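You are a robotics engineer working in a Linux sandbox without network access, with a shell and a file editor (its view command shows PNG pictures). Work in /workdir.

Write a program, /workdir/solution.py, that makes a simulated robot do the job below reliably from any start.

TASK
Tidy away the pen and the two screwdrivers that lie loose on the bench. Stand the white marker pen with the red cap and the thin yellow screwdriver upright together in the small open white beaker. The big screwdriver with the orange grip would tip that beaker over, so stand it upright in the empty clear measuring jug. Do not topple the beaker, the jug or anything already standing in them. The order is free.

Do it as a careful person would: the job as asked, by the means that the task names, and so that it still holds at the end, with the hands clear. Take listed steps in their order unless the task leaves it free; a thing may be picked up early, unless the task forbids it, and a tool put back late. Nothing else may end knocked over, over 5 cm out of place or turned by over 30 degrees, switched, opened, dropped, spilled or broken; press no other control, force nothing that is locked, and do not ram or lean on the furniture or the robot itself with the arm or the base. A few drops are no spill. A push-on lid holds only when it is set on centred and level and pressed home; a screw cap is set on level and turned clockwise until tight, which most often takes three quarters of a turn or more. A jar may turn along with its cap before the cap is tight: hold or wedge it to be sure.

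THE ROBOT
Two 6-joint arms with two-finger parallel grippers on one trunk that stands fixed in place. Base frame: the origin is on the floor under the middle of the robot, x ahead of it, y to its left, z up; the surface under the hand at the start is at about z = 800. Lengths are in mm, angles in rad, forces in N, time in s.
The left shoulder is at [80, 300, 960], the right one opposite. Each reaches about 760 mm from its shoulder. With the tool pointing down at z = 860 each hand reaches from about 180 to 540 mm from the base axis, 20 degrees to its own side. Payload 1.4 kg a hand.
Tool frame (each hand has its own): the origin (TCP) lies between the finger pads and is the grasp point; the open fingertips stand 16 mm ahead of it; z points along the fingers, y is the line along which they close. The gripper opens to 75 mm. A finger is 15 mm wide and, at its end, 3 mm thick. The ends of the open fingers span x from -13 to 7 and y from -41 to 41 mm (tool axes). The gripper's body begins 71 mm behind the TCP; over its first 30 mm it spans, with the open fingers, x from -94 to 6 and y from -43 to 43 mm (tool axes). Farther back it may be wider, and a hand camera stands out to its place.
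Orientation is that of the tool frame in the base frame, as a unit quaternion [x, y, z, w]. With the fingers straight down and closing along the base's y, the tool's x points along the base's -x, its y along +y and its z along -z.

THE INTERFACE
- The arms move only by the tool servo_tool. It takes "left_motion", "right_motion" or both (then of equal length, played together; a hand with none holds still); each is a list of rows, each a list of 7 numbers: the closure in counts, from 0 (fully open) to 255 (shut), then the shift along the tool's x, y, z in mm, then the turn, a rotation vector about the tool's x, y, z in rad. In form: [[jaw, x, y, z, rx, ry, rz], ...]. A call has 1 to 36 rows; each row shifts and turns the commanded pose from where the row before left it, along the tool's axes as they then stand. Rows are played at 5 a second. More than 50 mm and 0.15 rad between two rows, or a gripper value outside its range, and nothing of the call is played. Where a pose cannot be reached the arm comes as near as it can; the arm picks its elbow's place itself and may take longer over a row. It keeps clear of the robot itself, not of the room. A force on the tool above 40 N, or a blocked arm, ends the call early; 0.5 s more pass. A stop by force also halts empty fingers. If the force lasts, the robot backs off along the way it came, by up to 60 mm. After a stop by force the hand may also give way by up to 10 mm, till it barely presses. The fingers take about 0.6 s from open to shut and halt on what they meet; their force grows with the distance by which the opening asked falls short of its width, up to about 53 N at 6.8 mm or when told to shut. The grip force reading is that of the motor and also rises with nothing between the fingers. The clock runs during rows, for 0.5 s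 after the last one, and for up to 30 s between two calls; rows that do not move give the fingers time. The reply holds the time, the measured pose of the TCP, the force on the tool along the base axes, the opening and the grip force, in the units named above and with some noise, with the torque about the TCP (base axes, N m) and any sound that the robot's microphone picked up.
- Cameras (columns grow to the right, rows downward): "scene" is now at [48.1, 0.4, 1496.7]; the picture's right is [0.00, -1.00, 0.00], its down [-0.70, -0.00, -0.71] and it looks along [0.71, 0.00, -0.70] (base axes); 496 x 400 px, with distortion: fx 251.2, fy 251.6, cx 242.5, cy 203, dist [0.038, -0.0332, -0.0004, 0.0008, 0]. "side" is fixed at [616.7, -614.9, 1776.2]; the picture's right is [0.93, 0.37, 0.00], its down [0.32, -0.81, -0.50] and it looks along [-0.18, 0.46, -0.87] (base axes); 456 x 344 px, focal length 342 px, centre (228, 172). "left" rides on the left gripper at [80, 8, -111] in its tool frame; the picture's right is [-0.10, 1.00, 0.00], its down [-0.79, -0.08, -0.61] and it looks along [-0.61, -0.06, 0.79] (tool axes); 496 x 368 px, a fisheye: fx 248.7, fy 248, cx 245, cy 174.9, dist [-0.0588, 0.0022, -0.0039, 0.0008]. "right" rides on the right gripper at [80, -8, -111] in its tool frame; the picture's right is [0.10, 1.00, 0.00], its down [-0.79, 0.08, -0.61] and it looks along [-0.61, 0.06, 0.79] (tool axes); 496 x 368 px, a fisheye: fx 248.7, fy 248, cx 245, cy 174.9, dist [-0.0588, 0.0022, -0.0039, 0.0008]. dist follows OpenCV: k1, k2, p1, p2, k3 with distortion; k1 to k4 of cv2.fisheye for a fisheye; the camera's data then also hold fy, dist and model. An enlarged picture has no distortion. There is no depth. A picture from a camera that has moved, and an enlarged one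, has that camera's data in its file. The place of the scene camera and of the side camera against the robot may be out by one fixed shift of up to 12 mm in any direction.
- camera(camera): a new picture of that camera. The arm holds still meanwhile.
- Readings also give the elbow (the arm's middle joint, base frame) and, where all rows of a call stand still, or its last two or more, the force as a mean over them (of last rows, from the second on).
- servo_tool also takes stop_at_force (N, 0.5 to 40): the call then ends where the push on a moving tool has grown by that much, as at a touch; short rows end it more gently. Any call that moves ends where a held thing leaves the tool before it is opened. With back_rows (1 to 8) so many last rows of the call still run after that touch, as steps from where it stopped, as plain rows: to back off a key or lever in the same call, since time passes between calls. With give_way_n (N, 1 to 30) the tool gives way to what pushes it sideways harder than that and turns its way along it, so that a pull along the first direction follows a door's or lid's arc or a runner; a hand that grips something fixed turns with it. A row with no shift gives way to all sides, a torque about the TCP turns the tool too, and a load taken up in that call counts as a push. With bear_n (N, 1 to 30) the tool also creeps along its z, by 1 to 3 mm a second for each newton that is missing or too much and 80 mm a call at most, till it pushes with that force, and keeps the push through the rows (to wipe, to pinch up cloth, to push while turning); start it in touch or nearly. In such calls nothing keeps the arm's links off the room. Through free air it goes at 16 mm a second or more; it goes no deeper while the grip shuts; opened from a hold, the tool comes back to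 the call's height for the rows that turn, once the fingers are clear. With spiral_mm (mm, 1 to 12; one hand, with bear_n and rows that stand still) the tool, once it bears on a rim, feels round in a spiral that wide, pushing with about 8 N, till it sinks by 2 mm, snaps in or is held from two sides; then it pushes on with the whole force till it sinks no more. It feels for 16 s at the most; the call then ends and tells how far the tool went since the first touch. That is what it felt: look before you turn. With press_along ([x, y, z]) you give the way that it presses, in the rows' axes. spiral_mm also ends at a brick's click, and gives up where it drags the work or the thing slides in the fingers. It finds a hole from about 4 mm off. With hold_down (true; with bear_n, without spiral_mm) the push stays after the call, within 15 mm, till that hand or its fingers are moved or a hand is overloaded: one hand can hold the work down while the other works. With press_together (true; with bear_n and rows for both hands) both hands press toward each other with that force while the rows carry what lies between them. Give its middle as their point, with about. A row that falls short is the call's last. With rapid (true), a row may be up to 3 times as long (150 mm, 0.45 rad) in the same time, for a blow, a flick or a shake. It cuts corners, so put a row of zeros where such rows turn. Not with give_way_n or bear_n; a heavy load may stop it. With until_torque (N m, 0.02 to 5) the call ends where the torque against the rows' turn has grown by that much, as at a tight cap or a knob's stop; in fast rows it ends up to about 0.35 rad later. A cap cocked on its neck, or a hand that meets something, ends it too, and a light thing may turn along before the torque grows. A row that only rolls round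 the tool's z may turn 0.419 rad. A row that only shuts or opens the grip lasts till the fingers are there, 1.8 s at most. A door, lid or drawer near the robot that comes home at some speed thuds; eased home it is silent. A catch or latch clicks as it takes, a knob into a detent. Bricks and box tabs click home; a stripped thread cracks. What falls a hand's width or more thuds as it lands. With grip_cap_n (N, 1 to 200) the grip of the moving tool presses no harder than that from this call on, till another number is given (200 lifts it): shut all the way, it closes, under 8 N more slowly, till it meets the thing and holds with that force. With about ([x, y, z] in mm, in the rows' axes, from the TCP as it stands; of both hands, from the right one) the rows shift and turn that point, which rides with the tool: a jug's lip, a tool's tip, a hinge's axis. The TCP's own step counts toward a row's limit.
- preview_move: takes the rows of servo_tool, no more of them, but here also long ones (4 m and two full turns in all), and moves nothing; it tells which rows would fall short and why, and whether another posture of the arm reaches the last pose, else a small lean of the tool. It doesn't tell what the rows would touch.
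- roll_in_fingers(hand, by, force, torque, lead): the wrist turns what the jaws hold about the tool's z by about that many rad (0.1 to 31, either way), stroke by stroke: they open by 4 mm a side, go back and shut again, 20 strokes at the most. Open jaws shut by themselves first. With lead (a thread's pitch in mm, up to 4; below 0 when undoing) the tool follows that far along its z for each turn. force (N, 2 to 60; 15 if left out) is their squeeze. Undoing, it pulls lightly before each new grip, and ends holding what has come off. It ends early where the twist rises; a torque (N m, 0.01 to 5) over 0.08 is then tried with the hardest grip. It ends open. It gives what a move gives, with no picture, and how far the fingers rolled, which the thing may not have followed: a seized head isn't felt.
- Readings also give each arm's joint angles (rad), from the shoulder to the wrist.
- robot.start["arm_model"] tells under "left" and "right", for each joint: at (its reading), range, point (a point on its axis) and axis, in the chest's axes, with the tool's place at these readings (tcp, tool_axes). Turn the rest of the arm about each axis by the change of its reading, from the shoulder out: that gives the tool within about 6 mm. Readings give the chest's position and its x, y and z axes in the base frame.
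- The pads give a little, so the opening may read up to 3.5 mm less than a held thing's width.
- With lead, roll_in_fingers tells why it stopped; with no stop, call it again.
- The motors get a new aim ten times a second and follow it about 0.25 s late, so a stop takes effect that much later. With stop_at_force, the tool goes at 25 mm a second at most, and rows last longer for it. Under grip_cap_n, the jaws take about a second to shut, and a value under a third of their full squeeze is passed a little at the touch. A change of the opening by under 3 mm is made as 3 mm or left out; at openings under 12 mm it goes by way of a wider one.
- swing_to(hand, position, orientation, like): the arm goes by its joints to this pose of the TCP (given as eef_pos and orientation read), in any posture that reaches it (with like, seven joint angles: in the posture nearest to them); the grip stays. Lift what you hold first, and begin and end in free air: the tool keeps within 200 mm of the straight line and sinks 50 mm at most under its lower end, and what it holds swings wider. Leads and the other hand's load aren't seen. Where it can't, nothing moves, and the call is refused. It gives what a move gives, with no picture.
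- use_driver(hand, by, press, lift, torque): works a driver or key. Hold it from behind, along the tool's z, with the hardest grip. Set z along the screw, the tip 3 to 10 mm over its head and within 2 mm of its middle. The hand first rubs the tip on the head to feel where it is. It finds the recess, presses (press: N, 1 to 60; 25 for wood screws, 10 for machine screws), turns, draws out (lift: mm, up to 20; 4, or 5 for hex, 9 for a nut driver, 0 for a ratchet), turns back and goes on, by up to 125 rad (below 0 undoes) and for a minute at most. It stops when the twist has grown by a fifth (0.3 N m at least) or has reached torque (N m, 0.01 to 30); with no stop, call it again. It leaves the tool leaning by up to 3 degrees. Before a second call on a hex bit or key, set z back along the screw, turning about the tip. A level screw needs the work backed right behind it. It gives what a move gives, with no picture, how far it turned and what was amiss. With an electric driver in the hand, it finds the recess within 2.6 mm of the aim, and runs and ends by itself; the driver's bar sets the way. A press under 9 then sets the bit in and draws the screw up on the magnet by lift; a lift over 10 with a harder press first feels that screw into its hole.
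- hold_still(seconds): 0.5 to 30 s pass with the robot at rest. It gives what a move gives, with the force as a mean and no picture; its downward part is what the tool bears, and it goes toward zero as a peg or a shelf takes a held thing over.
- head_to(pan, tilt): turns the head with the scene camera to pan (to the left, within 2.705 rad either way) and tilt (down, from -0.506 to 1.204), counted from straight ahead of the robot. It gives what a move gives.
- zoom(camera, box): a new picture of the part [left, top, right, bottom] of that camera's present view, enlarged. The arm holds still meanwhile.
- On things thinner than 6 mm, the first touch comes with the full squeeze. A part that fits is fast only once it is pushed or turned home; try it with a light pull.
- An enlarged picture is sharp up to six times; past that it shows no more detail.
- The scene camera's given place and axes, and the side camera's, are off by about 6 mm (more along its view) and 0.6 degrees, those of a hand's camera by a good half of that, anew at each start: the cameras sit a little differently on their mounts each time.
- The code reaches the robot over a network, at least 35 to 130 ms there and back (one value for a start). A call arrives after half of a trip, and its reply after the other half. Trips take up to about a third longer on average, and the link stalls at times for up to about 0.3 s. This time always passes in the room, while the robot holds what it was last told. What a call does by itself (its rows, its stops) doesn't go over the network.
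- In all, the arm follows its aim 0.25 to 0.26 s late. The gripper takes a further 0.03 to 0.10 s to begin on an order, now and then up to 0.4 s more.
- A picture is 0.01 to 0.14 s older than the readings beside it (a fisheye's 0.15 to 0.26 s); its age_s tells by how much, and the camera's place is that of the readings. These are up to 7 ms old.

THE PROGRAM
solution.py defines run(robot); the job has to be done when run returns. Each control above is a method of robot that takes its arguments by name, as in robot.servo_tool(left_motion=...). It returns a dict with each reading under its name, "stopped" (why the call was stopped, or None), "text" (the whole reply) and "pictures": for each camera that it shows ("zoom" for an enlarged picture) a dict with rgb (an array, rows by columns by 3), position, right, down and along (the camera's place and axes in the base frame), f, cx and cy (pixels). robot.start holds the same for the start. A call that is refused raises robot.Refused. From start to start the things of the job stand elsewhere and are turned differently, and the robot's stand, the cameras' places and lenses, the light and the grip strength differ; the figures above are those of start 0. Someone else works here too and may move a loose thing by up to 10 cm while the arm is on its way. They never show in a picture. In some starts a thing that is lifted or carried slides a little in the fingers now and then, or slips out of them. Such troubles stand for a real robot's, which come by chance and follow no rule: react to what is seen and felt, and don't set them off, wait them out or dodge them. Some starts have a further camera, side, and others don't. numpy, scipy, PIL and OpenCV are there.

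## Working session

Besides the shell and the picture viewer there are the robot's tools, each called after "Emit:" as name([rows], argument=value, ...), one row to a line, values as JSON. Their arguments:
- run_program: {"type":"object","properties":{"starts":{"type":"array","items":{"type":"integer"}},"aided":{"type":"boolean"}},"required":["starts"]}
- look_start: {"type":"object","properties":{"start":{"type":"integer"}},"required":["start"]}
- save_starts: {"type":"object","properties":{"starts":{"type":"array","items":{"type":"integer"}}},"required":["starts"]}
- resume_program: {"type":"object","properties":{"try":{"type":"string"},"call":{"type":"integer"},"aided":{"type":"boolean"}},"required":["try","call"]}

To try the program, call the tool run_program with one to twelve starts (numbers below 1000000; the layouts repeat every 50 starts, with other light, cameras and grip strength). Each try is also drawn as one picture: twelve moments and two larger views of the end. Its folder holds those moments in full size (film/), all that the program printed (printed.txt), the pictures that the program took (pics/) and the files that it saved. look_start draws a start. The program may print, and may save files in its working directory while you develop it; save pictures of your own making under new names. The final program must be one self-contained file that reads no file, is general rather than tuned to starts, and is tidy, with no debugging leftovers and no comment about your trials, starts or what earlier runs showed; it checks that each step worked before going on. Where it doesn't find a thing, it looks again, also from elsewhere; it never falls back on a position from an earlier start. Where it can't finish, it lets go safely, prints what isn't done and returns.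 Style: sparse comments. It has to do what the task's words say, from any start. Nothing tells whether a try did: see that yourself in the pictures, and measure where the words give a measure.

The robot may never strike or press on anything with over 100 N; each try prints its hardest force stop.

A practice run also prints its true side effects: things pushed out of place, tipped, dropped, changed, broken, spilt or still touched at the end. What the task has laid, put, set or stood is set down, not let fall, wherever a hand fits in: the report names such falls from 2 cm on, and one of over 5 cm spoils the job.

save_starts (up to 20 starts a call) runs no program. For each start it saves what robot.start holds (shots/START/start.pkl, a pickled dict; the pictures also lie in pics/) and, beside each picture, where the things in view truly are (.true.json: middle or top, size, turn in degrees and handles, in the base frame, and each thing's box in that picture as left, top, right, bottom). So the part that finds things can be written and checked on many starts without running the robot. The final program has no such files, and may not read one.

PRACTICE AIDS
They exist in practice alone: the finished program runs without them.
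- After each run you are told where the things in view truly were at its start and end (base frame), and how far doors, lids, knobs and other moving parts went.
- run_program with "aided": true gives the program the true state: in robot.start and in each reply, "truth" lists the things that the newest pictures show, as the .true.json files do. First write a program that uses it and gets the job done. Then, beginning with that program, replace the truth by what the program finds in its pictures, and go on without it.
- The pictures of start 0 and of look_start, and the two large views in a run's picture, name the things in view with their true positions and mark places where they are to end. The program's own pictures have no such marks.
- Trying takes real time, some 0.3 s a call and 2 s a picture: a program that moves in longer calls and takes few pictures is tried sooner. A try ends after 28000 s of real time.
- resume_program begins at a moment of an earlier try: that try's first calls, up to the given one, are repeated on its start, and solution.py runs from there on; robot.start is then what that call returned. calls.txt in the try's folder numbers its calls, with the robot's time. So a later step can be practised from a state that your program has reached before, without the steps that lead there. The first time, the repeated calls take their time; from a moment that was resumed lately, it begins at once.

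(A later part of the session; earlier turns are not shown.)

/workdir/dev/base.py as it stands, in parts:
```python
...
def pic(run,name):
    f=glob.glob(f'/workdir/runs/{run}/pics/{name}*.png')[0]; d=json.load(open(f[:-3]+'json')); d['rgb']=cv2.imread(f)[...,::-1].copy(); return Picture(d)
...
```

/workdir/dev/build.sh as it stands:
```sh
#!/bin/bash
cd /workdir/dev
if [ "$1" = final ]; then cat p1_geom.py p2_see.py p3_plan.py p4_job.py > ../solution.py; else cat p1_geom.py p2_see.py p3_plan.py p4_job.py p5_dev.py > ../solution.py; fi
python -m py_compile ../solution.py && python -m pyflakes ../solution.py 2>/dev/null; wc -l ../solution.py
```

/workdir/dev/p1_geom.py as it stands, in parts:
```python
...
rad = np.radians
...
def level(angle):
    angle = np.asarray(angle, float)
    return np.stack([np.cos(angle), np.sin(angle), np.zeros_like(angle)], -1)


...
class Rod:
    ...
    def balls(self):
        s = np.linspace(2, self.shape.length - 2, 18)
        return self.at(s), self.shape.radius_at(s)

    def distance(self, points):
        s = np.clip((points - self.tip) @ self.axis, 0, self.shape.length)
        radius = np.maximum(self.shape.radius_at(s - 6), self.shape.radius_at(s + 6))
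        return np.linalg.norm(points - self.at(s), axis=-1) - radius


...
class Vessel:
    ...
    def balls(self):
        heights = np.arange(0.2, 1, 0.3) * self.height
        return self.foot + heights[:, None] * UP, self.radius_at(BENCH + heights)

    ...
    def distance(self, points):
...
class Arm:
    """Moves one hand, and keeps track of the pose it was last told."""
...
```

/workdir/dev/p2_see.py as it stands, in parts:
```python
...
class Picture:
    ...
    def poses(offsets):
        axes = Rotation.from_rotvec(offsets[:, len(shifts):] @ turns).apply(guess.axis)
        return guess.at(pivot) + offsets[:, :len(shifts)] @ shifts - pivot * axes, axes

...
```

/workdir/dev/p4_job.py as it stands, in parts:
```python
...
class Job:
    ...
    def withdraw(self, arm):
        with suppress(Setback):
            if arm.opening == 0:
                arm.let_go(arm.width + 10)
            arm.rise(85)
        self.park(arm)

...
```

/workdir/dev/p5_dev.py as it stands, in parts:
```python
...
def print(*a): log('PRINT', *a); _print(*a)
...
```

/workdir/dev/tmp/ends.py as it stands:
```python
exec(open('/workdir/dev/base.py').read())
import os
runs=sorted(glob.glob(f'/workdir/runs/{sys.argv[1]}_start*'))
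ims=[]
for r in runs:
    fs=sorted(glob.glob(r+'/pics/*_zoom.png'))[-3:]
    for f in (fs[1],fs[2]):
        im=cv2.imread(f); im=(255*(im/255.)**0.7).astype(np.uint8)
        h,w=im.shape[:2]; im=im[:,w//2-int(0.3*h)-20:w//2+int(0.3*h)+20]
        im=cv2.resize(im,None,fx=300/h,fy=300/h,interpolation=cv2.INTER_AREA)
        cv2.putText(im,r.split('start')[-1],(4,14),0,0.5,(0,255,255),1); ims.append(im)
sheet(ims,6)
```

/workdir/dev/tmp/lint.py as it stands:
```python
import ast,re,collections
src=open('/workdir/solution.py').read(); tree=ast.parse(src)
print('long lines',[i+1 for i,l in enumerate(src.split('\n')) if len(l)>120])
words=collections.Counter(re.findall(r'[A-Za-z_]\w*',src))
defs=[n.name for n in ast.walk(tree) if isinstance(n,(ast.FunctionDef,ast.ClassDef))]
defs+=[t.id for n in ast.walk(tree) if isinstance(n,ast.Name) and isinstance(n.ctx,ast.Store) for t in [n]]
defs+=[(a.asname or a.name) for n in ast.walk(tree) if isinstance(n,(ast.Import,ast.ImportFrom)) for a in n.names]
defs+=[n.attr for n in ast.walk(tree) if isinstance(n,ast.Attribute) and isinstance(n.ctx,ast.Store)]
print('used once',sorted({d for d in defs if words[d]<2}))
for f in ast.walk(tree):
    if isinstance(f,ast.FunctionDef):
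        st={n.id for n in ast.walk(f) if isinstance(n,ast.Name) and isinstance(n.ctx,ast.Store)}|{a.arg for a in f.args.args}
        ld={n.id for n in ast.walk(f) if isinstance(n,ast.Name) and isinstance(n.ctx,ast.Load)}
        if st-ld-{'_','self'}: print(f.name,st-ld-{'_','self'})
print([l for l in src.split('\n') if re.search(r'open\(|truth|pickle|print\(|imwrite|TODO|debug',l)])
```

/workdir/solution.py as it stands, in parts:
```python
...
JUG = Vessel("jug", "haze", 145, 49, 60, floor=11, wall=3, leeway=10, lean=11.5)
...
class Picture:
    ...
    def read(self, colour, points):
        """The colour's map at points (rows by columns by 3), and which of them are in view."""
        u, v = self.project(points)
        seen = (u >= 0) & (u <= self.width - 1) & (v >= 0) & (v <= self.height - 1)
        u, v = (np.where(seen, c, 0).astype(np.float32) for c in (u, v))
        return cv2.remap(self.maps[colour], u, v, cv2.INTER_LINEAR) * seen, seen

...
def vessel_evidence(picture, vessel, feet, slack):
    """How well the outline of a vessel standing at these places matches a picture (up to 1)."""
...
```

Emit:
run_program(starts=[2160,2174,2193,2175,2152,2156,2164,2168,2172,2176,2180,2184], aided=false)

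```text
start 2160: the program ran to its end; ended at 550 s after 522 calls; force stops 0; side effects: none; picture: runs/039_start2160/film.png
truly, at the start (base frame, mm): marker pen middle [493.0, 278.0, 809.0], turned 54.0 degrees; concentrate beaker middle [461.0, 26.0, 834.0], turned 64.0 degrees; precision driver middle [379.0, 260.0, 805.0], turned 84.0 degrees; cross screwdriver middle [506.0, -425.0, 815.0], turned -51.0 degrees; measuring jug middle [459.0, -173.0, 872.0], turned 10.0 degrees; probe lead middle [622.0, -245.0, 815.0]; meter probe middle [622.0, -388.0, 805.0], turned -90.0 degrees; servo motor middle [645.0, 335.0, 813.0], turned -55.0 degrees; meter probe middle [652.0, -388.0, 805.0], turned -90.0 degrees; multimeter dial middle [677.0, -250.0, 839.0], turned to 0.0 degrees (shut 0.0, open 120.0); vice screw middle [670.0, 401.0, 822.0], turned to 0.0 degrees (shut 0.0, open 1800.0); multimeter middle [689.0, -250.0, 820.0], turned -90.0 degrees; probe lead middle [693.0, -349.0, 809.0]; vice jaw middle [670.0, 443.0, 826.0], slid to 0.0 (shut 0.0, open 30.0); relay middle [715.0, 335.0, 809.0], turned -80.0 degrees; board vice middle [670.0, 470.0, 820.0], turned -90.0 degrees
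truly, at the end (base frame, mm): marker pen middle [464.0, 12.0, 872.0], turned -76.0 degrees; concentrate beaker middle [459.0, 22.0, 834.0], turned 65.0 degrees; precision driver middle [465.0, 33.0, 863.0], turned -139.0 degrees; cross screwdriver middle [466.0, -168.0, 902.0], turned -173.0 degrees; measuring jug middle [460.0, -172.0, 872.0], turned 10.0 degrees; screen cloth middle [477.0, 803.0, 801.0], its own corners [[361.0, 912.0, 801.0], [367.0, 694.0, 802.0], [587.0, 699.0, 801.0], [581.0, 917.0, 801.0]], 100% lying open
truly, parts that move: multimeter dial turns from 0 (shut) to 120 (open) degrees: 0 at the start, 0 to 0 on the way, 0 at the end; vice screw turns from 0 (shut) to 1800 (open) degrees: 0 at the start, 0 to 0 on the way, 0 at the end; vice jaw slides from 0 (shut) to 30 (open) mm: 0 at the start, 0 to 0 on the way, 0 at the end; test motor disc turns from 0 (shut) to 360 (open) degrees: -0 at the start, -0 to -0 on the way, -0 at the end; left robot wheel turns from 0 (shut) to 360 (open) degrees: -0 at the start, -0 to -0 on the way, -0 at the end; robot power switch slides from 0 (shut) to 8 (open) mm: -0 at the start, -0 to -0 on the way, -0 at the end
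Setback: the marker pen is not where it was.
Setback: the left arm was held up: stopped in row 6 (left hand): the held thing left the tool; the commanded pose is now the measured one.
Setback: the right arm was held up: stopped in row 7 (right hand): the held thing left the tool; the commanded pose is now the measured one.
Done: the pen and the thin screwdriver stand in the beaker, the big screwdriver in the jug.

start 2174: the program ran to its end; ended at 435 s after 353 calls; force stops 0; side effects: none; picture: runs/039_start2174/film.png
truly, at the start (base frame, mm): marker pen middle [443.0, 121.0, 809.0], turned 171.0 degrees; concentrate beaker middle [446.0, 31.0, 834.0], turned -52.0 degrees; precision driver middle [340.0, 314.0, 805.0], turned -46.0 degrees; cross screwdriver middle [354.0, -470.0, 815.0], turned 127.0 degrees; measuring jug middle [381.0, -156.0, 872.0], turned 73.0 degrees; probe lead middle [572.0, -245.0, 815.0]; meter probe middle [572.0, -388.0, 805.0], turned -90.0 degrees; servo motor middle [595.0, 335.0, 813.0], turned -55.0 degrees; meter probe middle [602.0, -388.0, 805.0], turned -90.0 degrees; multimeter dial middle [627.0, -250.0, 839.0], turned to 0.0 degrees (shut 0.0, open 120.0); vice screw middle [620.0, 401.0, 822.0], turned to 0.0 degrees (shut 0.0, open 1800.0); multimeter middle [639.0, -250.0, 820.0], turned -90.0 degrees; probe lead middle [643.0, -349.0, 809.0]; vice jaw middle [620.0, 443.0, 826.0], slid to 0.0 (shut 0.0, open 30.0); relay middle [665.0, 335.0, 809.0], turned -80.0 degrees; board vice middle [620.0, 470.0, 820.0], turned -90.0 degrees
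truly, at the end (base frame, mm): marker pen middle [457.0, 13.0, 872.0], turned -88.0 degrees; concentrate beaker middle [456.0, 25.0, 834.0], turned -54.0 degrees; precision driver middle [464.0, 33.0, 863.0], turned -160.0 degrees; cross screwdriver middle [408.0, -170.0, 906.0], turned -170.0 degrees; measuring jug middle [381.0, -156.0, 872.0], turned 73.0 degrees; screen cloth middle [427.0, 803.0, 801.0], its own corners [[311.0, 912.0, 801.0], [317.0, 694.0, 802.0], [537.0, 699.0, 801.0], [531.0, 917.0, 801.0]], 100% lying open; board brush middle [620.0, -615.0, 817.0], turned -10.0 degrees; meter probe middle [572.0, -388.0, 805.0], turned -90.0 degrees
truly, parts that move: multimeter dial turns from 0 (shut) to 120 (open) degrees: 0 at the start, 0 to 0 on the way, 0 at the end; vice screw turns from 0 (shut) to 1800 (open) degrees: 0 at the start, 0 to 0 on the way, 0 at the end; vice jaw slides from 0 (shut) to 30 (open) mm: 0 at the start, 0 to 0 on the way, 0 at the end; test motor disc turns from 0 (shut) to 360 (open) degrees: -0 at the start, -0 to -0 on the way, -0 at the end; left robot wheel turns from 0 (shut) to 360 (open) degrees: -0 at the start, -0 to -0 on the way, -0 at the end; robot power switch slides from 0 (shut) to 8 (open) mm: -0 at the start, -0 to -0 on the way, -0 at the end
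Done: the pen and the thin screwdriver stand in the beaker, the big screwdriver in the jug.

start 2193: the program ran to its end; ended at 332 s after 300 calls; force stops 0; side effects: none; picture: runs/039_start2193/film.png
truly, at the start (base frame, mm): marker pen middle [499.0, 220.0, 809.0], turned -120.0 degrees; concentrate beaker middle [462.0, 89.0, 834.0], turned -131.0 degrees; precision driver middle [376.0, 281.0, 805.0], turned -89.0 degrees; cross screwdriver middle [482.0, -311.0, 815.0], turned 26.0 degrees; measuring jug middle [448.0, -84.0, 872.0], turned -6.0 degrees; meter probe middle [622.0, -338.0, 805.0], turned -90.0 degrees; probe lead middle [622.0, -195.0, 815.0]; meter probe middle [652.0, -338.0, 805.0], turned -90.0 degrees; servo motor middle [645.0, 385.0, 813.0], turned -55.0 degrees; multimeter dial middle [677.0, -200.0, 839.0], turned to 0.0 degrees (shut 0.0, open 120.0); probe lead middle [693.0, -299.0, 809.0]; multimeter middle [689.0, -200.0, 820.0], turned -90.0 degrees; vice screw middle [670.0, 451.0, 822.0], turned to 0.0 degrees (shut 0.0, open 1800.0); lithium cell middle [680.0, -430.0, 812.0], turned -90.0 degrees; lithium cell middle [680.0, -464.0, 812.0], turned -90.0 degrees; cell tray middle [680.0, -465.0, 805.0], turned -90.0 degrees
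truly, at the end (base frame, mm): marker pen middle [482.0, 77.0, 871.0], turned 142.0 degrees; concentrate beaker middle [472.0, 85.0, 834.0], turned -130.0 degrees; precision driver middle [479.0, 95.0, 864.0], turned -157.0 degrees; cross screwdriver middle [461.0, -81.0, 905.0], turned -177.0 degrees; measuring jug middle [448.0, -83.0, 872.0], turned -6.0 degrees; screen cloth middle [477.0, 853.0, 801.0], its own corners [[361.0, 962.0, 801.0], [367.0, 744.0, 802.0], [587.0, 749.0, 801.0], [581.0, 967.0, 801.0]], 100% lying open
truly, parts that move: multimeter dial turns from 0 (shut) to 120 (open) degrees: 0 at the start, 0 to 0 on the way, 0 at the end; vice screw turns from 0 (shut) to 1800 (open) degrees: 0 at the start, 0 to 0 on the way, 0 at the end; test motor disc turns from 0 (shut) to 360 (open) degrees: -0 at the start, -0 to -0 on the way, -0 at the end; left robot wheel turns from 0 (shut) to 360 (open) degrees: -0 at the start, -0 to -0 on the way, -0 at the end; vice jaw slides from 0 (shut) to 30 (open) mm: 0 at the start, 0 to 0 on the way, 0 at the end; robot power switch slides from 0 (shut) to 8 (open) mm: -0 at the start, -0 to -0 on the way, -0 at the end
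Done: the pen and the thin screwdriver stand in the beaker, the big screwdriver in the jug.

start 2175: the program ran to its end; ended at 448 s after 391 calls; force stops 0; side effects: none; picture: runs/039_start2175/film.png
truly, at the start (base frame, mm): marker pen middle [567.0, 387.0, 809.0], turned 103.0 degrees; concentrate beaker middle [635.0, 85.0, 834.0], turned 175.0 degrees; precision driver middle [443.0, 339.0, 805.0], turned 46.0 degrees; cross screwdriver middle [536.0, -367.0, 815.0], turned 12.0 degrees; measuring jug middle [477.0, -64.0, 872.0], turned -90.0 degrees; meter probe middle [672.0, -288.0, 805.0], turned -90.0 degrees; meter probe middle [702.0, -288.0, 805.0], turned -90.0 degrees; probe lead middle [672.0, -145.0, 815.0]; lithium cell middle [730.0, -380.0, 812.0], turned -90.0 degrees; probe lead middle [743.0, -249.0, 809.0]; lithium cell middle [730.0, -414.0, 812.0], turned -90.0 degrees; cell tray middle [730.0, -415.0, 805.0], turned -90.0 degrees; multimeter dial middle [727.0, -150.0, 839.0], turned to 0.0 degrees (shut 0.0, open 120.0); lithium cell middle [730.0, -448.0, 812.0], turned -90.0 degrees; multimeter middle [739.0, -150.0, 820.0], turned -90.0 degrees; board brush middle [720.0, -515.0, 817.0], turned -10.0 degrees
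truly, at the end (base frame, mm): marker pen middle [648.0, 72.0, 872.0], turned -69.0 degrees; concentrate beaker middle [644.0, 83.0, 834.0], turned 175.0 degrees; precision driver middle [651.0, 92.0, 863.0], turned -146.0 degrees; cross screwdriver middle [505.0, -59.0, 905.0], turned 145.0 degrees; measuring jug middle [477.0, -64.0, 872.0], turned -90.0 degrees
truly, parts that move: multimeter dial turns from 0 (shut) to 120 (open) degrees: 0 at the start, 0 to 0 on the way, 0 at the end; vice screw turns from 0 (shut) to 1800 (open) degrees: 0 at the start, 0 to 0 on the way, 0 at the end; vice jaw slides from 0 (shut) to 30 (open) mm: 0 at the start, 0 to 0 on the way, 0 at the end; left robot wheel turns from 0 (shut) to 360 (open) degrees: -0 at the start, -0 to -0 on the way, -0 at the end; robot power switch slides from 0 (shut) to 8 (open) mm: -0 at the start, -0 to -0 on the way, -0 at the end
Done: the pen and the thin screwdriver stand in the beaker, the big screwdriver in the jug.

start 2152: the program ran to its end; ended at 441 s after 430 calls; force stops 0; side effects: none; picture: runs/039_start2152/film.png
truly, at the start (base frame, mm): marker pen middle [463.0, 362.0, 809.0], turned -149.0 degrees; concentrate beaker middle [456.0, 68.0, 834.0], turned 145.0 degrees; precision driver middle [423.0, 170.0, 805.0], turned -47.0 degrees; cross screwdriver middle [423.0, -365.0, 815.0], turned 25.0 degrees; measuring jug middle [458.0, -124.0, 872.0], turned -13.0 degrees; meter probe middle [622.0, -338.0, 805.0], turned -90.0 degrees; probe lead middle [622.0, -195.0, 815.0]; meter probe middle [652.0, -338.0, 805.0], turned -90.0 degrees; servo motor middle [645.0, 385.0, 813.0], turned -55.0 degrees; multimeter dial middle [677.0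, -200.0, 839.0], turned to 0.0 degrees (shut 0.0, open 120.0); probe lead middle [693.0, -299.0, 809.0]; multimeter middle [689.0, -200.0, 820.0], turned -90.0 degrees; lithium cell middle [680.0, -430.0, 812.0], turned -90.0 degrees; vice screw middle [670.0, 451.0, 822.0], turned to 0.0 degrees (shut 0.0, open 1800.0); lithium cell middle [680.0, -464.0, 812.0], turned -90.0 degrees; cell tray middle [680.0, -465.0, 805.0], turned -90.0 degrees
truly, at the end (base frame, mm): marker pen middle [466.0, 55.0, 872.0], turned 114.0 degrees; concentrate beaker middle [461.0, 66.0, 834.0], turned 145.0 degrees; precision driver middle [449.0, 66.0, 863.0], turned 17.0 degrees; cross screwdriver middle [476.0, -114.0, 906.0], turned 173.0 degrees; measuring jug middle [458.0, -124.0, 872.0], turned -13.0 degrees; screen cloth middle [477.0, 853.0, 801.0], its own corners [[361.0, 962.0, 801.0], [367.0, 744.0, 802.0], [587.0, 749.0, 801.0], [581.0, 967.0, 801.0]], 100% lying open
truly, parts that move: multimeter dial turns from 0 (shut) to 120 (open) degrees: 0 at the start, 0 to 0 on the way, 0 at the end; vice screw turns from 0 (shut) to 1800 (open) degrees: 0 at the start, 0 to 0 on the way, 0 at the end; test motor disc turns from 0 (shut) to 360 (open) degrees: -0 at the start, -0 to -0 on the way, -0 at the end; vice jaw slides from 0 (shut) to 30 (open) mm: 0 at the start, 0 to 0 on the way, 0 at the end; left robot wheel turns from 0 (shut) to 360 (open) degrees: -0 at the start, -0 to -0 on the way, -0 at the end; robot power switch slides from 0 (shut) to 8 (open) mm: -0 at the start, -0 to -0 on the way, -0 at the end
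Setback: the thin screwdriver is not between the fingers.
Done: the pen and the thin screwdriver stand in the beaker, the big screwdriver in the jug.

start 2156: the program ran to its end; ended at 546 s after 441 calls; force stops 0; side effects: none; picture: runs/039_start2156/film.png
truly, at the start (base frame, mm): marker pen middle [441.0, 187.0, 809.0], turned 33.0 degrees; concentrate beaker middle [438.0, 8.0, 834.0], turned -152.0 degrees; precision driver middle [468.0, 97.0, 805.0], turned 1.0 degrees; cross screwdriver middle [408.0, -393.0, 815.0], turned -102.0 degrees; measuring jug middle [422.0, -122.0, 872.0], turned -166.0 degrees; probe lead middle [622.0, -245.0, 815.0]; meter probe middle [622.0, -388.0, 805.0], turned -90.0 degrees; servo motor middle [645.0, 335.0, 813.0], turned -55.0 degrees; meter probe middle [652.0, -388.0, 805.0], turned -90.0 degrees; multimeter dial middle [677.0, -250.0, 839.0], turned to 0.0 degrees (shut 0.0, open 120.0); vice screw middle [670.0, 401.0, 822.0], turned to 0.0 degrees (shut 0.0, open 1800.0); multimeter middle [689.0, -250.0, 820.0], turned -90.0 degrees; probe lead middle [693.0, -349.0, 809.0]; vice jaw middle [670.0, 443.0, 826.0], slid to 0.0 (shut 0.0, open 30.0); relay middle [715.0, 335.0, 809.0], turned -80.0 degrees; board vice middle [670.0, 470.0, 820.0], turned -90.0 degrees
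truly, at the end (base frame, mm): marker pen middle [452.0, -12.0, 872.0], turned -78.0 degrees; concentrate beaker middle [449.0, 0.0, 834.0], turned -153.0 degrees; precision driver middle [459.0, 6.0, 863.0], turned -166.0 degrees; cross screwdriver middle [454.0, -96.0, 905.0], turned -121.0 degrees; measuring jug middle [422.0, -122.0, 872.0], turned -166.0 degrees; screen cloth middle [477.0, 803.0, 801.0], its own corners [[361.0, 912.0, 801.0], [367.0, 694.0, 802.0], [587.0, 699.0, 801.0], [581.0, 917.0, 801.0]], 100% lying open
truly, parts that move: multimeter dial turns from 0 (shut) to 120 (open) degrees: 0 at the start, 0 to 0 on the way, 0 at the end; vice screw turns from 0 (shut) to 1800 (open) degrees: 0 at the start, 0 to 0 on the way, 0 at the end; vice jaw slides from 0 (shut) to 30 (open) mm: 0 at the start, 0 to 0 on the way, 0 at the end; test motor disc turns from 0 (shut) to 360 (open) degrees: -0 at the start, -0 to -0 on the way, -0 at the end; left robot wheel turns from 0 (shut) to 360 (open) degrees: -0 at the start, -0 to -0 on the way, -0 at the end
Setback: the marker pen is not where it was.
Done: the pen and the thin screwdriver stand in the beaker, the big screwdriver in the jug.

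start 2164: the program ran to its end; ended at 353 s after 331 calls; force stops 0; side effects: none; picture: runs/039_start2164/film.png
truly, at the start (base frame, mm): marker pen middle [461.0, 254.0, 809.0], turned -57.0 degrees; concentrate beaker middle [569.0, 20.0, 834.0], turned 152.0 degrees; precision driver middle [384.0, 91.0, 805.0], turned 122.0 degrees; cross screwdriver middle [394.0, -344.0, 815.0], turned 110.0 degrees; measuring jug middle [468.0, -136.0, 872.0], turned -170.0 degrees; probe lead middle [622.0, -245.0, 815.0]; meter probe middle [622.0, -388.0, 805.0], turned -90.0 degrees; servo motor middle [645.0, 335.0, 813.0], turned -55.0 degrees; meter probe middle [652.0, -388.0, 805.0], turned -90.0 degrees; multimeter dial middle [677.0, -250.0, 839.0], turned to 0.0 degrees (shut 0.0, open 120.0); vice screw middle [670.0, 401.0, 822.0], turned to 0.0 degrees (shut 0.0, open 1800.0); multimeter middle [689.0, -250.0, 820.0], turned -90.0 degrees; probe lead middle [693.0, -349.0, 809.0]; vice jaw middle [670.0, 443.0, 826.0], slid to 0.0 (shut 0.0, open 30.0); relay middle [715.0, 335.0, 809.0], turned -80.0 degrees; board vice middle [670.0, 470.0, 820.0], turned -90.0 degrees
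truly, at the end (base frame, mm): marker pen middle [572.0, 6.0, 871.0], turned -94.0 degrees; concentrate beaker middle [572.0, 19.0, 834.0], turned 152.0 degrees; precision driver middle [560.0, 19.0, 863.0], turned 29.0 degrees; cross screwdriver middle [507.0, -147.0, 905.0], turned 157.0 degrees; measuring jug middle [468.0, -136.0, 872.0], turned -170.0 degrees; screen cloth middle [477.0, 803.0, 801.0], its own corners [[361.0, 912.0, 801.0], [367.0, 694.0, 802.0], [587.0, 699.0, 801.0], [581.0, 917.0, 801.0]], 100% lying open
truly, parts that move: multimeter dial turns from 0 (shut) to 120 (open) degrees: 0 at the start, 0 to 0 on the way, 0 at the end; vice screw turns from 0 (shut) to 1800 (open) degrees: 0 at the start, 0 to 0 on the way, 0 at the end; vice jaw slides from 0 (shut) to 30 (open) mm: 0 at the start, 0 to 0 on the way, 0 at the end; test motor disc turns from 0 (shut) to 360 (open) degrees: -0 at the start, -0 to -0 on the way, -0 at the end; left robot wheel turns from 0 (shut) to 360 (open) degrees: -0 at the start, -0 to -0 on the way, -0 at the end; robot power switch slides from 0 (shut) to 8 (open) mm: -0 at the start, -0 to -0 on the way, -0 at the end
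Done: the pen and the thin screwdriver stand in the beaker, the big screwdriver in the jug.

start 2168: the program ran to its end; ended at 345 s after 305 calls; force stops 0; side effects: none; picture: runs/039_start2168/film.png
truly, at the start (base frame, mm): marker pen middle [485.0, 276.0, 809.0], turned 135.0 degrees; concentrate beaker middle [365.0, 74.0, 834.0], turned -148.0 degrees; precision driver middle [388.0, 262.0, 805.0], turned 99.0 degrees; cross screwdriver middle [374.0, -370.0, 815.0], turned 158.0 degrees; measuring jug middle [430.0, -198.0, 872.0], turned -146.0 degrees; meter probe middle [572.0, -338.0, 805.0], turned -90.0 degrees; meter probe middle [602.0, -338.0, 805.0], turned -90.0 degrees; probe lead middle [572.0, -195.0, 815.0]; probe lead middle [643.0, -299.0, 809.0]; multimeter dial middle [627.0, -200.0, 839.0], turned to 0.0 degrees (shut 0.0, open 120.0); multimeter middle [639.0, -200.0, 820.0], turned -90.0 degrees; lithium cell middle [630.0, -430.0, 812.0], turned -90.0 degrees; lithium cell middle [630.0, -464.0, 812.0], turned -90.0 degrees; cell tray middle [630.0, -465.0, 805.0], turned -90.0 degrees; servo motor middle [595.0, 385.0, 813.0], turned -55.0 degrees; test motor disc middle [730.0, -335.0, 846.0], turned to -0.0 degrees (shut 0.0, open 360.0)
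truly, at the end (base frame, mm): marker pen middle [386.0, 56.0, 871.0], turned 129.0 degrees; concentrate beaker middle [378.0, 66.0, 834.0], turned -149.0 degrees; precision driver middle [388.0, 73.0, 863.0], turned -176.0 degrees; cross screwdriver middle [467.0, -207.0, 904.0], turned 161.0 degrees; measuring jug middle [430.0, -198.0, 872.0], turned -146.0 degrees; screen cloth middle [427.0, 853.0, 801.0], its own corners [[311.0, 962.0, 801.0], [317.0, 744.0, 802.0], [537.0, 749.0, 801.0], [531.0, 967.0, 801.0]], 100% lying open
truly, parts that move: multimeter dial turns from 0 (shut) to 120 (open) degrees: 0 at the start, 0 to 0 on the way, 0 at the end; test motor disc turns from 0 (shut) to 360 (open) degrees: -0 at the start, -0 to -0 on the way, -0 at the end; left robot wheel turns from 0 (shut) to 360 (open) degrees: -0 at the start, -0 to -0 on the way, -0 at the end; vice screw turns from 0 (shut) to 1800 (open) degrees: 0 at the start, 0 to 0 on the way, 0 at the end; vice jaw slides from 0 (shut) to 30 (open) mm: 0 at the start, 0 to 0 on the way, 0 at the end; robot power switch slides from 0 (shut) to 8 (open) mm: -0 at the start, -0 to -0 on the way, -0 at the end
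Done: the pen and the thin screwdriver stand in the beaker, the big screwdriver in the jug.

start 2172: the program ran to its end; ended at 381 s after 342 calls; force stops 0; side effects: none; picture: runs/039_start2172/film.png
truly, at the start (base frame, mm): marker pen middle [510.0, 186.0, 809.0], turned 21.0 degrees; concentrate beaker middle [526.0, 73.0, 834.0], turned -121.0 degrees; precision driver middle [414.0, 282.0, 805.0], turned -92.0 degrees; cross screwdriver middle [498.0, -320.0, 815.0], turned -98.0 degrees; measuring jug middle [510.0, -60.0, 872.0], turned -90.0 degrees; meter probe middle [622.0, -288.0, 805.0], turned -90.0 degrees; meter probe middle [652.0, -288.0, 805.0], turned -90.0 degrees; probe lead middle [622.0, -145.0, 815.0]; servo motor middle [645.0, 435.0, 813.0], turned -55.0 degrees; lithium cell middle [680.0, -380.0, 812.0], turned -90.0 degrees; probe lead middle [693.0, -249.0, 809.0]; lithium cell middle [680.0, -414.0, 812.0], turned -90.0 degrees; cell tray middle [680.0, -415.0, 805.0], turned -90.0 degrees; multimeter dial middle [677.0, -150.0, 839.0], turned to 0.0 degrees (shut 0.0, open 120.0); lithium cell middle [680.0, -448.0, 812.0], turned -90.0 degrees; multimeter middle [689.0, -150.0, 820.0], turned -90.0 degrees
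truly, at the end (base frame, mm): marker pen middle [530.0, 58.0, 871.0], turned -103.0 degrees; concentrate beaker middle [531.0, 71.0, 834.0], turned -121.0 degrees; precision driver middle [519.0, 68.0, 863.0], turned 40.0 degrees; cross screwdriver middle [540.0, -45.0, 905.0], turned -173.0 degrees; measuring jug middle [510.0, -60.0, 872.0], turned -90.0 degrees
truly, parts that move: multimeter dial turns from 0 (shut) to 120 (open) degrees: 0 at the start, 0 to 0 on the way, 0 at the end; left robot wheel turns from 0 (shut) to 360 (open) degrees: -0 at the start, -0 to -0 on the way, -0 at the end; vice screw turns from 0 (shut) to 1800 (open) degrees: 0 at the start, 0 to 0 on the way, 0 at the end; robot power switch slides from 0 (shut) to 8 (open) mm: -0 at the start, -0 to -0 on the way, -0 at the end; vice jaw slides from 0 (shut) to 30 (open) mm: 0 at the start, 0 to 0 on the way, 0 at the end; test motor disc turns from 0 (shut) to 360 (open) degrees: -0 at the start, -0 to -0 on the way, -0 at the end
Done: the pen and the thin screwdriver stand in the beaker, the big screwdriver in the jug.

start 2176: the program ran to its end; ended at 405 s after 397 calls; force stops 0; side effects: none; picture: runs/039_start2176/film.png
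truly, at the start (base frame, mm): marker pen middle [605.0, 225.0, 809.0], turned -71.0 degrees; concentrate beaker middle [589.0, 54.0, 834.0], turned -80.0 degrees; precision driver middle [473.0, 391.0, 805.0], turned 33.0 degrees; cross screwdriver middle [449.0, -301.0, 815.0], turned 120.0 degrees; measuring jug middle [499.0, -85.0, 872.0], turned -177.0 degrees; meter probe middle [672.0, -288.0, 805.0], turned -90.0 degrees; meter probe middle [702.0, -288.0, 805.0], turned -90.0 degrees; probe lead middle [672.0, -145.0, 815.0]; servo motor middle [695.0, 435.0, 813.0], turned -55.0 degrees; lithium cell middle [730.0, -380.0, 812.0], turned -90.0 degrees; probe lead middle [743.0, -249.0, 809.0]; lithium cell middle [730.0, -414.0, 812.0], turned -90.0 degrees; cell tray middle [730.0, -415.0, 805.0], turned -90.0 degrees; multimeter dial middle [727.0, -150.0, 839.0], turned to 0.0 degrees (shut 0.0, open 120.0); lithium cell middle [730.0, -448.0, 812.0], turned -90.0 degrees; multimeter middle [739.0, -150.0, 820.0], turned -90.0 degrees
truly, at the end (base frame, mm): marker pen middle [606.0, 42.0, 872.0], turned 113.0 degrees; concentrate beaker middle [596.0, 51.0, 834.0], turned -77.0 degrees; precision driver middle [602.0, 61.0, 863.0], turned -131.0 degrees; cross screwdriver middle [533.0, -60.0, 905.0], turned -115.0 degrees; measuring jug middle [500.0, -84.0, 872.0], turned -178.0 degrees
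truly, parts that move: multimeter dial turns from 0 (shut) to 120 (open) degrees: 0 at the start, 0 to 0 on the way, 0 at the end; left robot wheel turns from 0 (shut) to 360 (open) degrees: -0 at the start, -0 to -0 on the way, -0 at the end; vice screw turns from 0 (shut) to 1800 (open) degrees: 0 at the start, 0 to 0 on the way, 0 at the end; vice jaw slides from 0 (shut) to 30 (open) mm: 0 at the start, 0 to 0 on the way, 0 at the end; test motor disc turns from 0 (shut) to 360 (open) degrees: -0 at the start, -0 to -0 on the way, -0 at the end
Done: the pen and the thin screwdriver stand in the beaker, the big screwdriver in the jug.

start 2180: the program ran to its end; ended at 433 s after 389 calls; force stops 0; side effects: none; picture: runs/039_start2180/film.png
truly, at the start (base frame, mm): marker pen middle [602.0, 195.0, 809.0], turned 60.0 degrees; concentrate beaker middle [563.0, 19.0, 834.0], turned -122.0 degrees; precision driver middle [448.0, 254.0, 805.0], turned -72.0 degrees; cross screwdriver middle [557.0, -377.0, 815.0], turned -77.0 degrees; measuring jug middle [570.0, -120.0, 872.0], turned -88.0 degrees; meter probe middle [672.0, -338.0, 805.0], turned -90.0 degrees; probe lead middle [672.0, -195.0, 815.0]; meter probe middle [702.0, -338.0, 805.0], turned -90.0 degrees; servo motor middle [695.0, 385.0, 813.0], turned -55.0 degrees; multimeter dial middle [727.0, -200.0, 839.0], turned to 0.0 degrees (shut 0.0, open 120.0); probe lead middle [743.0, -299.0, 809.0]; vice screw middle [720.0, 451.0, 822.0], turned to 0.0 degrees (shut 0.0, open 1800.0); multimeter middle [739.0, -200.0, 820.0], turned -90.0 degrees; lithium cell middle [730.0, -430.0, 812.0], turned -90.0 degrees; lithium cell middle [730.0, -464.0, 812.0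], turned -90.0 degrees; cell tray middle [730.0, -465.0, 805.0], turned -90.0 degrees
truly, at the end (base frame, mm): marker pen middle [577.0, 3.0, 872.0], turned 112.0 degrees; concentrate beaker middle [572.0, 15.0, 834.0], turned -123.0 degrees; precision driver middle [583.0, 19.0, 863.0], turned 177.0 degrees; cross screwdriver middle [534.0, -153.0, 906.0], turned 178.0 degrees; measuring jug middle [504.0, -171.0, 872.0], turned -88.0 degrees
truly, parts that move: multimeter dial turns from 0 (shut) to 120 (open) degrees: 0 at the start, 0 to 0 on the way, 0 at the end; vice screw turns from 0 (shut) to 1800 (open) degrees: 0 at the start, 0 to 0 on the way, 0 at the end; left robot wheel turns from 0 (shut) to 360 (open) degrees: -0 at the start, -0 to -0 on the way, -0 at the end; test motor disc turns from 0 (shut) to 360 (open) degrees: -0 at the start, -0 to -0 on the way, -0 at the end; vice jaw slides from 0 (shut) to 30 (open) mm: 0 at the start, 0 to 0 on the way, 0 at the end
Done: the pen and the thin screwdriver stand in the beaker, the big screwdriver in the jug.

start 2184: the program ran to its end; ended at 520 s after 458 calls; force stops 0; side effects: none; picture: runs/039_start2184/film.png
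truly, at the start (base frame, mm): marker pen middle [589.0, 222.0, 809.0], turned 123.0 degrees; concentrate beaker middle [487.0, 0.0, 834.0], turned -84.0 degrees; precision driver middle [488.0, 221.0, 805.0], turned 115.0 degrees; cross screwdriver middle [529.0, -495.0, 815.0], turned -145.0 degrees; measuring jug middle [557.0, -223.0, 872.0], turned -84.0 degrees; probe lead middle [672.0, -245.0, 815.0]; meter probe middle [672.0, -388.0, 805.0], turned -90.0 degrees; servo motor middle [695.0, 335.0, 813.0], turned -55.0 degrees; meter probe middle [702.0, -388.0, 805.0], turned -90.0 degrees; multimeter dial middle [727.0, -250.0, 839.0], turned to 0.0 degrees (shut 0.0, open 120.0); vice screw middle [720.0, 401.0, 822.0], turned to 0.0 degrees (shut 0.0, open 1800.0); multimeter middle [739.0, -250.0, 820.0], turned -90.0 degrees; probe lead middle [743.0, -349.0, 809.0]; vice jaw middle [720.0, 443.0, 826.0], slid to 0.0 (shut 0.0, open 30.0); board vice middle [720.0, 470.0, 820.0], turned -90.0 degrees; relay middle [765.0, 335.0, 809.0], turned -80.0 degrees
truly, at the end (base frame, mm): marker pen middle [494.0, -17.0, 871.0], turned -95.0 degrees; concentrate beaker middle [494.0, -4.0, 834.0], turned -85.0 degrees; precision driver middle [500.0, 6.0, 863.0], turned -143.0 degrees; cross screwdriver middle [587.0, -205.0, 906.0], turned -169.0 degrees; measuring jug middle [557.0, -223.0, 872.0], turned -84.0 degrees; screen cloth middle [527.0, 803.0, 801.0], its own corners [[411.0, 912.0, 801.0], [417.0, 694.0, 802.0], [637.0, 699.0, 801.0], [631.0, 917.0, 801.0]], 100% lying open
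truly, parts that move: multimeter dial turns from 0 (shut) to 120 (open) degrees: 0 at the start, 0 to 0 on the way, 0 at the end; vice screw turns from 0 (shut) to 1800 (open) degrees: 0 at the start, 0 to 0 on the way, 0 at the end; vice jaw slides from 0 (shut) to 30 (open) mm: 0 at the start, 0 to 0 on the way, 0 at the end; test motor disc turns from 0 (shut) to 360 (open) degrees: -0 at the start, -0 to -0 on the way, -0 at the end; left robot wheel turns from 0 (shut) to 360 (open) degrees: -0 at the start, -0 to -0 on the way, -0 at the end; robot power switch slides from 0 (shut) to 8 (open) mm: -0 at the start, -0 to -0 on the way, -0 at the end
Setback: the left arm was held up: stopped in row 6 (left hand): the held thing left the tool; the commanded pose is now the measured one.
Done: the pen and the thin screwdriver stand in the beaker, the big screwdriver in the jug.
```

```bash
cd /workdir/dev; python tmp/ends.py 039; python - <<'E'
exec(open('/workdir/dev/base.py').read())
import os
R='039_start2180'; last=None
for f in sorted(glob.glob(f'/workdir/runs/{R}/pics/*_zoom.png')):
    n=os.path.basename(f)[:3]; p=pic(R,n)
    if p.eye[2]<1400: continue
    q=[float(vessel_evidence(p,JUG,np.array([[x+dx,y+dy,800.] for dx in range(-12,13,4) for dy in range(-12,13,4)]),3).max()) for x,y in ((570,-106),(504,-157))]
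    s='old' if q[0]>0.3 else 'new' if q[1]>0.3 else None
    if s=='old': last=n
    if s=='new': print('last at old place',last,'first at new',n); break
print([os.path.basename(f)[:-4] for f in sorted(glob.glob(f'/workdir/runs/{R}/pics/*.png')) if int(last)-12<=int(os.path.basename(f)[:3])<=int(n)+2])
E
python tmp/lint.py; cmp /workdir/solution.py /workdir/runs/039_start2184/solution.py && echo same
```

```text
last at old place 086 first at new 102
['074_zoom', '081_zoom', '082_right', '083_zoom', '086_zoom', '087_right', '088_zoom', '101_zoom', '102_zoom', '103_zoom', '104_zoom']
long lines []
used once ['run']
['            print(f"Setback: {setback}.")', '        print(f"Not done: the {shape.name} is not seen standing in the {shape.goes_in}.")', '        print("Done: the pen and the thin screwdriver stand in the beaker, the big screwdriver in the jug.")']
same
```

View /workdir/dev/m1.png

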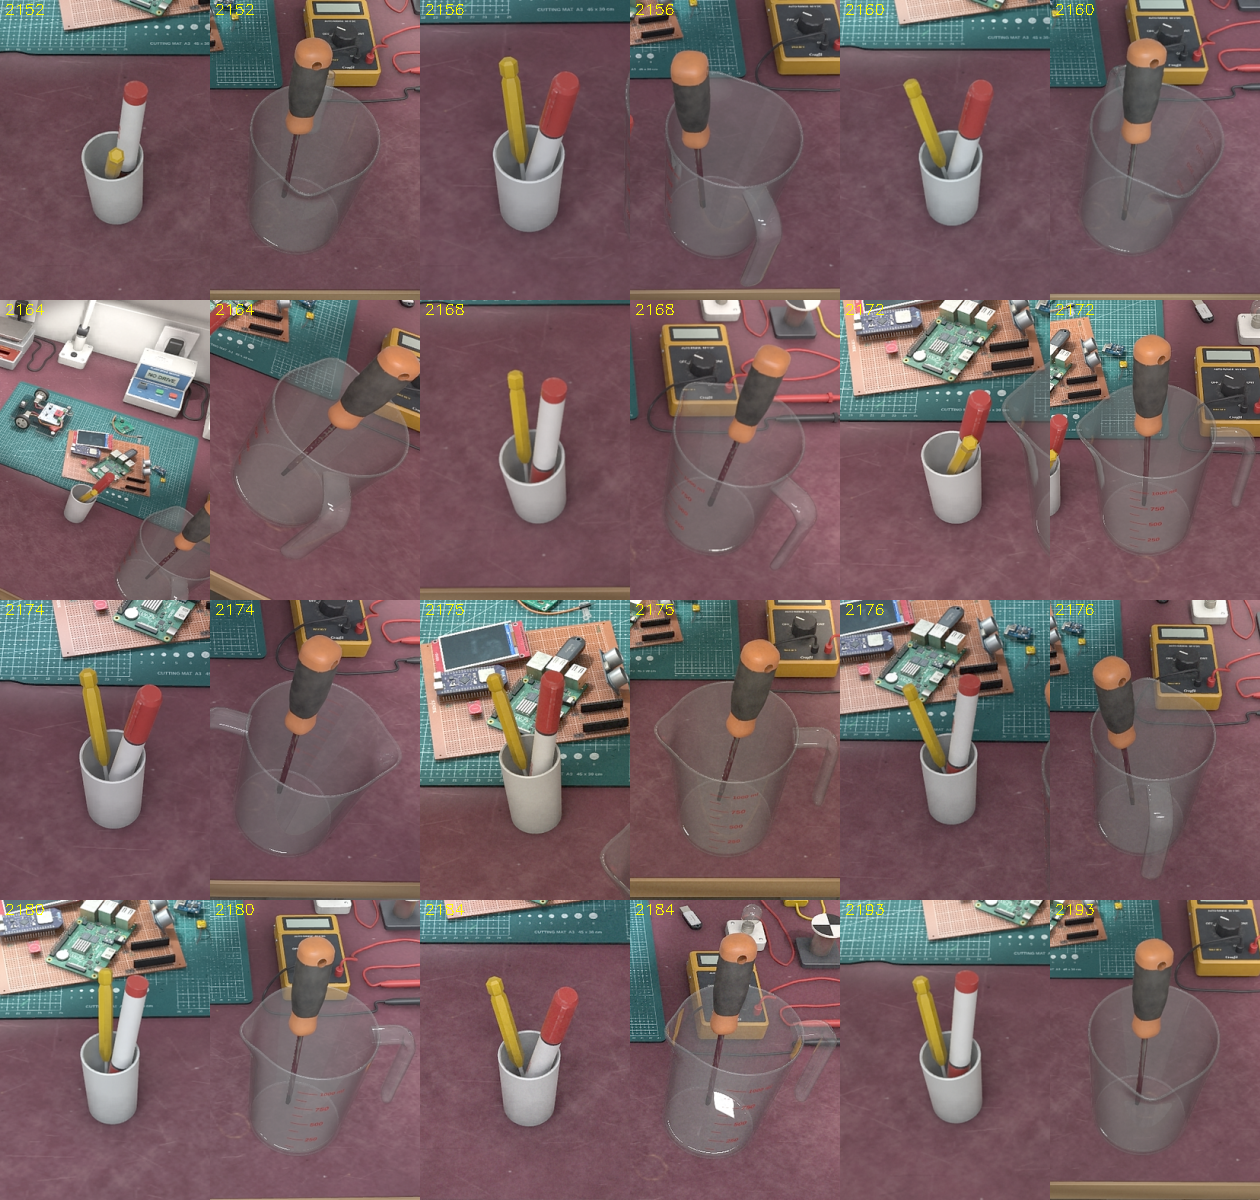

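```bash
cd /workdir/dev; cp ../solution.py final_solution.py; mkdir -p bak7; cp p1_geom.py p2_see.py p3_plan.py p4_job.py p5_dev.py bak7/; awk '$1>=74 && $1<=88{printf "%s:%s:%s ", $1,$2,$4}' /workdir/runs/039_start2180/calls.txt; echo; cat p1_geom.py p2_see.py p3_plan.py p4_job.py > ../solution.py; cat >> ../solution.py <<'E'


def run(robot):
    job = Job(robot)
    state = {}
    def note(tag):
        t = [x for x in robot.camera(camera="scene")["truth"] if "jug" in x["name"]][0]
        d = level(rad(t["yaw"]))
        jug = replace(JUG, foot=np.array([*t["centre"][:2], 800.0]) - 14 * d, handle=d)
        job.world.vessels.setdefault("jug", jug)
        gaps = {h: round(float((state.get("jug", jug).distance(a.balls()[0]) - a.balls()[1]).min())) for h, a in job.arms.items()}
        state["jug"] = jug
        print(tag, t["centre"], gaps)
    follow = Arm.follow
    def stepwise(self, poses):
        for k in range(0, len(poses), 5):
            follow(self, poses[k:k + 5])
            note(self.hand)
    Arm.follow = stepwise
    note("begin")
    for arm in job.arms.values():
        job.withdraw(arm)
E
```

```text
74:80.5:servo_tool 75:80.6:zoom 76:80.7:camera 77:80.8:zoom 78:82.0:servo_tool 79:82.8:servo_tool 80:83.6:servo_tool 81:85.2:servo_tool 82:88.2:servo_tool 83:95.9:servo_tool 84:96.9:servo_tool 85:104.3:servo_tool 86:104.4:zoom 87:104.5:zoom 88:105.1:zoom 
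```

Emit:
resume_program(try="039_start2180", call=81, aided=true)

```text
start 2180: the program ran to its end; ended at 114 s after 35 calls; force stops 0; side effects: none; picture: runs/040_start2180/film.png
truly, at the start (base frame, mm): marker pen middle [602.0, 195.0, 809.0], turned 60.0 degrees; concentrate beaker middle [563.0, 19.0, 834.0], turned -122.0 degrees; precision driver middle [448.0, 254.0, 805.0], turned -72.0 degrees; cross screwdriver middle [557.0, -377.0, 815.0], turned -77.0 degrees; measuring jug middle [570.0, -120.0, 872.0], turned -88.0 degrees; meter probe middle [672.0, -338.0, 805.0], turned -90.0 degrees; probe lead middle [672.0, -195.0, 815.0]; meter probe middle [702.0, -338.0, 805.0], turned -90.0 degrees; servo motor middle [695.0, 385.0, 813.0], turned -55.0 degrees; multimeter dial middle [727.0, -200.0, 839.0], turned to 0.0 degrees (shut 0.0, open 120.0); probe lead middle [743.0, -299.0, 809.0]; vice screw middle [720.0, 451.0, 822.0], turned to 0.0 degrees (shut 0.0, open 1800.0); multimeter middle [739.0, -200.0, 820.0], turned -90.0 degrees; lithium cell middle [730.0, -430.0, 812.0], turned -90.0 degrees; lithium cell middle [730.0, -464.0, 812.0], turned -90.0 degrees; cell tray middle [730.0, -465.0, 805.0], turned -90.0 degrees
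truly, at the end (base frame, mm): marker pen middle [574.0, 6.0, 871.0], turned 117.0 degrees; concentrate beaker middle [567.0, 18.0, 834.0], turned -121.0 degrees; precision driver middle [448.0, 254.0, 805.0], turned -72.0 degrees; cross screwdriver middle [557.0, -377.0, 815.0], turned -77.0 degrees; measuring jug middle [501.0, -191.0, 872.0], turned -89.0 degrees
truly, parts that move: multimeter dial turns from 0 (shut) to 120 (open) degrees: 0 at the start, 0 to 0 on the way, 0 at the end; vice screw turns from 0 (shut) to 1800 (open) degrees: 0 at the start, 0 to 0 on the way, 0 at the end; left robot wheel turns from 0 (shut) to 360 (open) degrees: -0 at the start, -0 to -0 on the way, -0 at the end; vice jaw slides from 0 (shut) to 30 (open) mm: 0 at the start, 0 to 0 on the way, 0 at the end; test motor disc turns from 0 (shut) to 360 (open) degrees: -0 at the start, -0 to -0 on the way, -0 at the end
begin [570.0, -120.0, 872.0] {'left': 31, 'right': 52}
left [532.0, -158.0, 872.0] {'left': 27, 'right': 52}
left [501.0, -191.0, 872.0] {'left': 71, 'right': 48}
left [501.0, -191.0, 872.0] {'left': 153, 'right': 48}
left [501.0, -191.0, 872.0] {'left': 269, 'right': 48}
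left [501.0, -191.0, 872.0] {'left': 423, 'right': 48}
left [501.0, -191.0, 872.0] {'left': 554, 'right': 48}
left [501.0, -191.0, 872.0] {'left': 614, 'right': 48}
left [501.0, -191.0, 872.0] {'left': 627, 'right': 48}
left [501.0, -191.0, 872.0] {'left': 630, 'right': 48}
right [501.0, -191.0, 872.0] {'left': 630, 'right': 57}
right [501.0, -191.0, 872.0] {'left': 630, 'right': 49}
right [501.0, -191.0, 872.0] {'left': 630, 'right': 65}
right [501.0, -191.0, 872.0] {'left': 630, 'right': 129}
right [501.0, -191.0, 872.0] {'left': 630, 'right': 231}
right [501.0, -191.0, 872.0] {'left': 630, 'right': 318}
right [501.0, -191.0, 872.0] {'left': 630, 'right': 361}
right [501.0, -191.0, 872.0] {'left': 630, 'right': 371}
```

```bash
cd /workdir/dev; ./build.sh final; cmp ../solution.py final_solution.py && cmp ../solution.py ../runs/039_start2184/solution.py && echo "identical to the tested file"; python tmp/lint.py; grep -n -E "truth|open\(|pickle|import os|start[0-9]" ../solution.py; grep -c "def run" ../solution.py; cat ../runs/039_start*/printed.txt | grep -c "left the tool"; grep -l "left the tool" ../runs/039_start*/printed.txt; grep -l -E "not where|not between" ../runs/039_start*/printed.txt
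```

```text
1710 ../solution.py
identical to the tested file
long lines []
used once ['run']
['            print(f"Setback: {setback}.")', '        print(f"Not done: the {shape.name} is not seen standing in the {shape.goes_in}.")', '        print("Done: the pen and the thin screwdriver stand in the beaker, the big screwdriver in the jug.")']
1
3
../runs/039_start2160/printed.txt
../runs/039_start2184/printed.txt
../runs/039_start2152/printed.txt
../runs/039_start2156/printed.txt
../runs/039_start2160/printed.txt
```

```bash
cd /workdir && cmp solution.py dev/final_solution.py && echo identical && python3 -c "import ast;ast.parse(open('solution.py').read());print('parses')" && wc -l solution.py && grep -nE "open\(|pickle|truth|imwrite|\.save\(|np\.load" solution.py; echo done
```

```text
identical
parses
1710 solution.py
done
```

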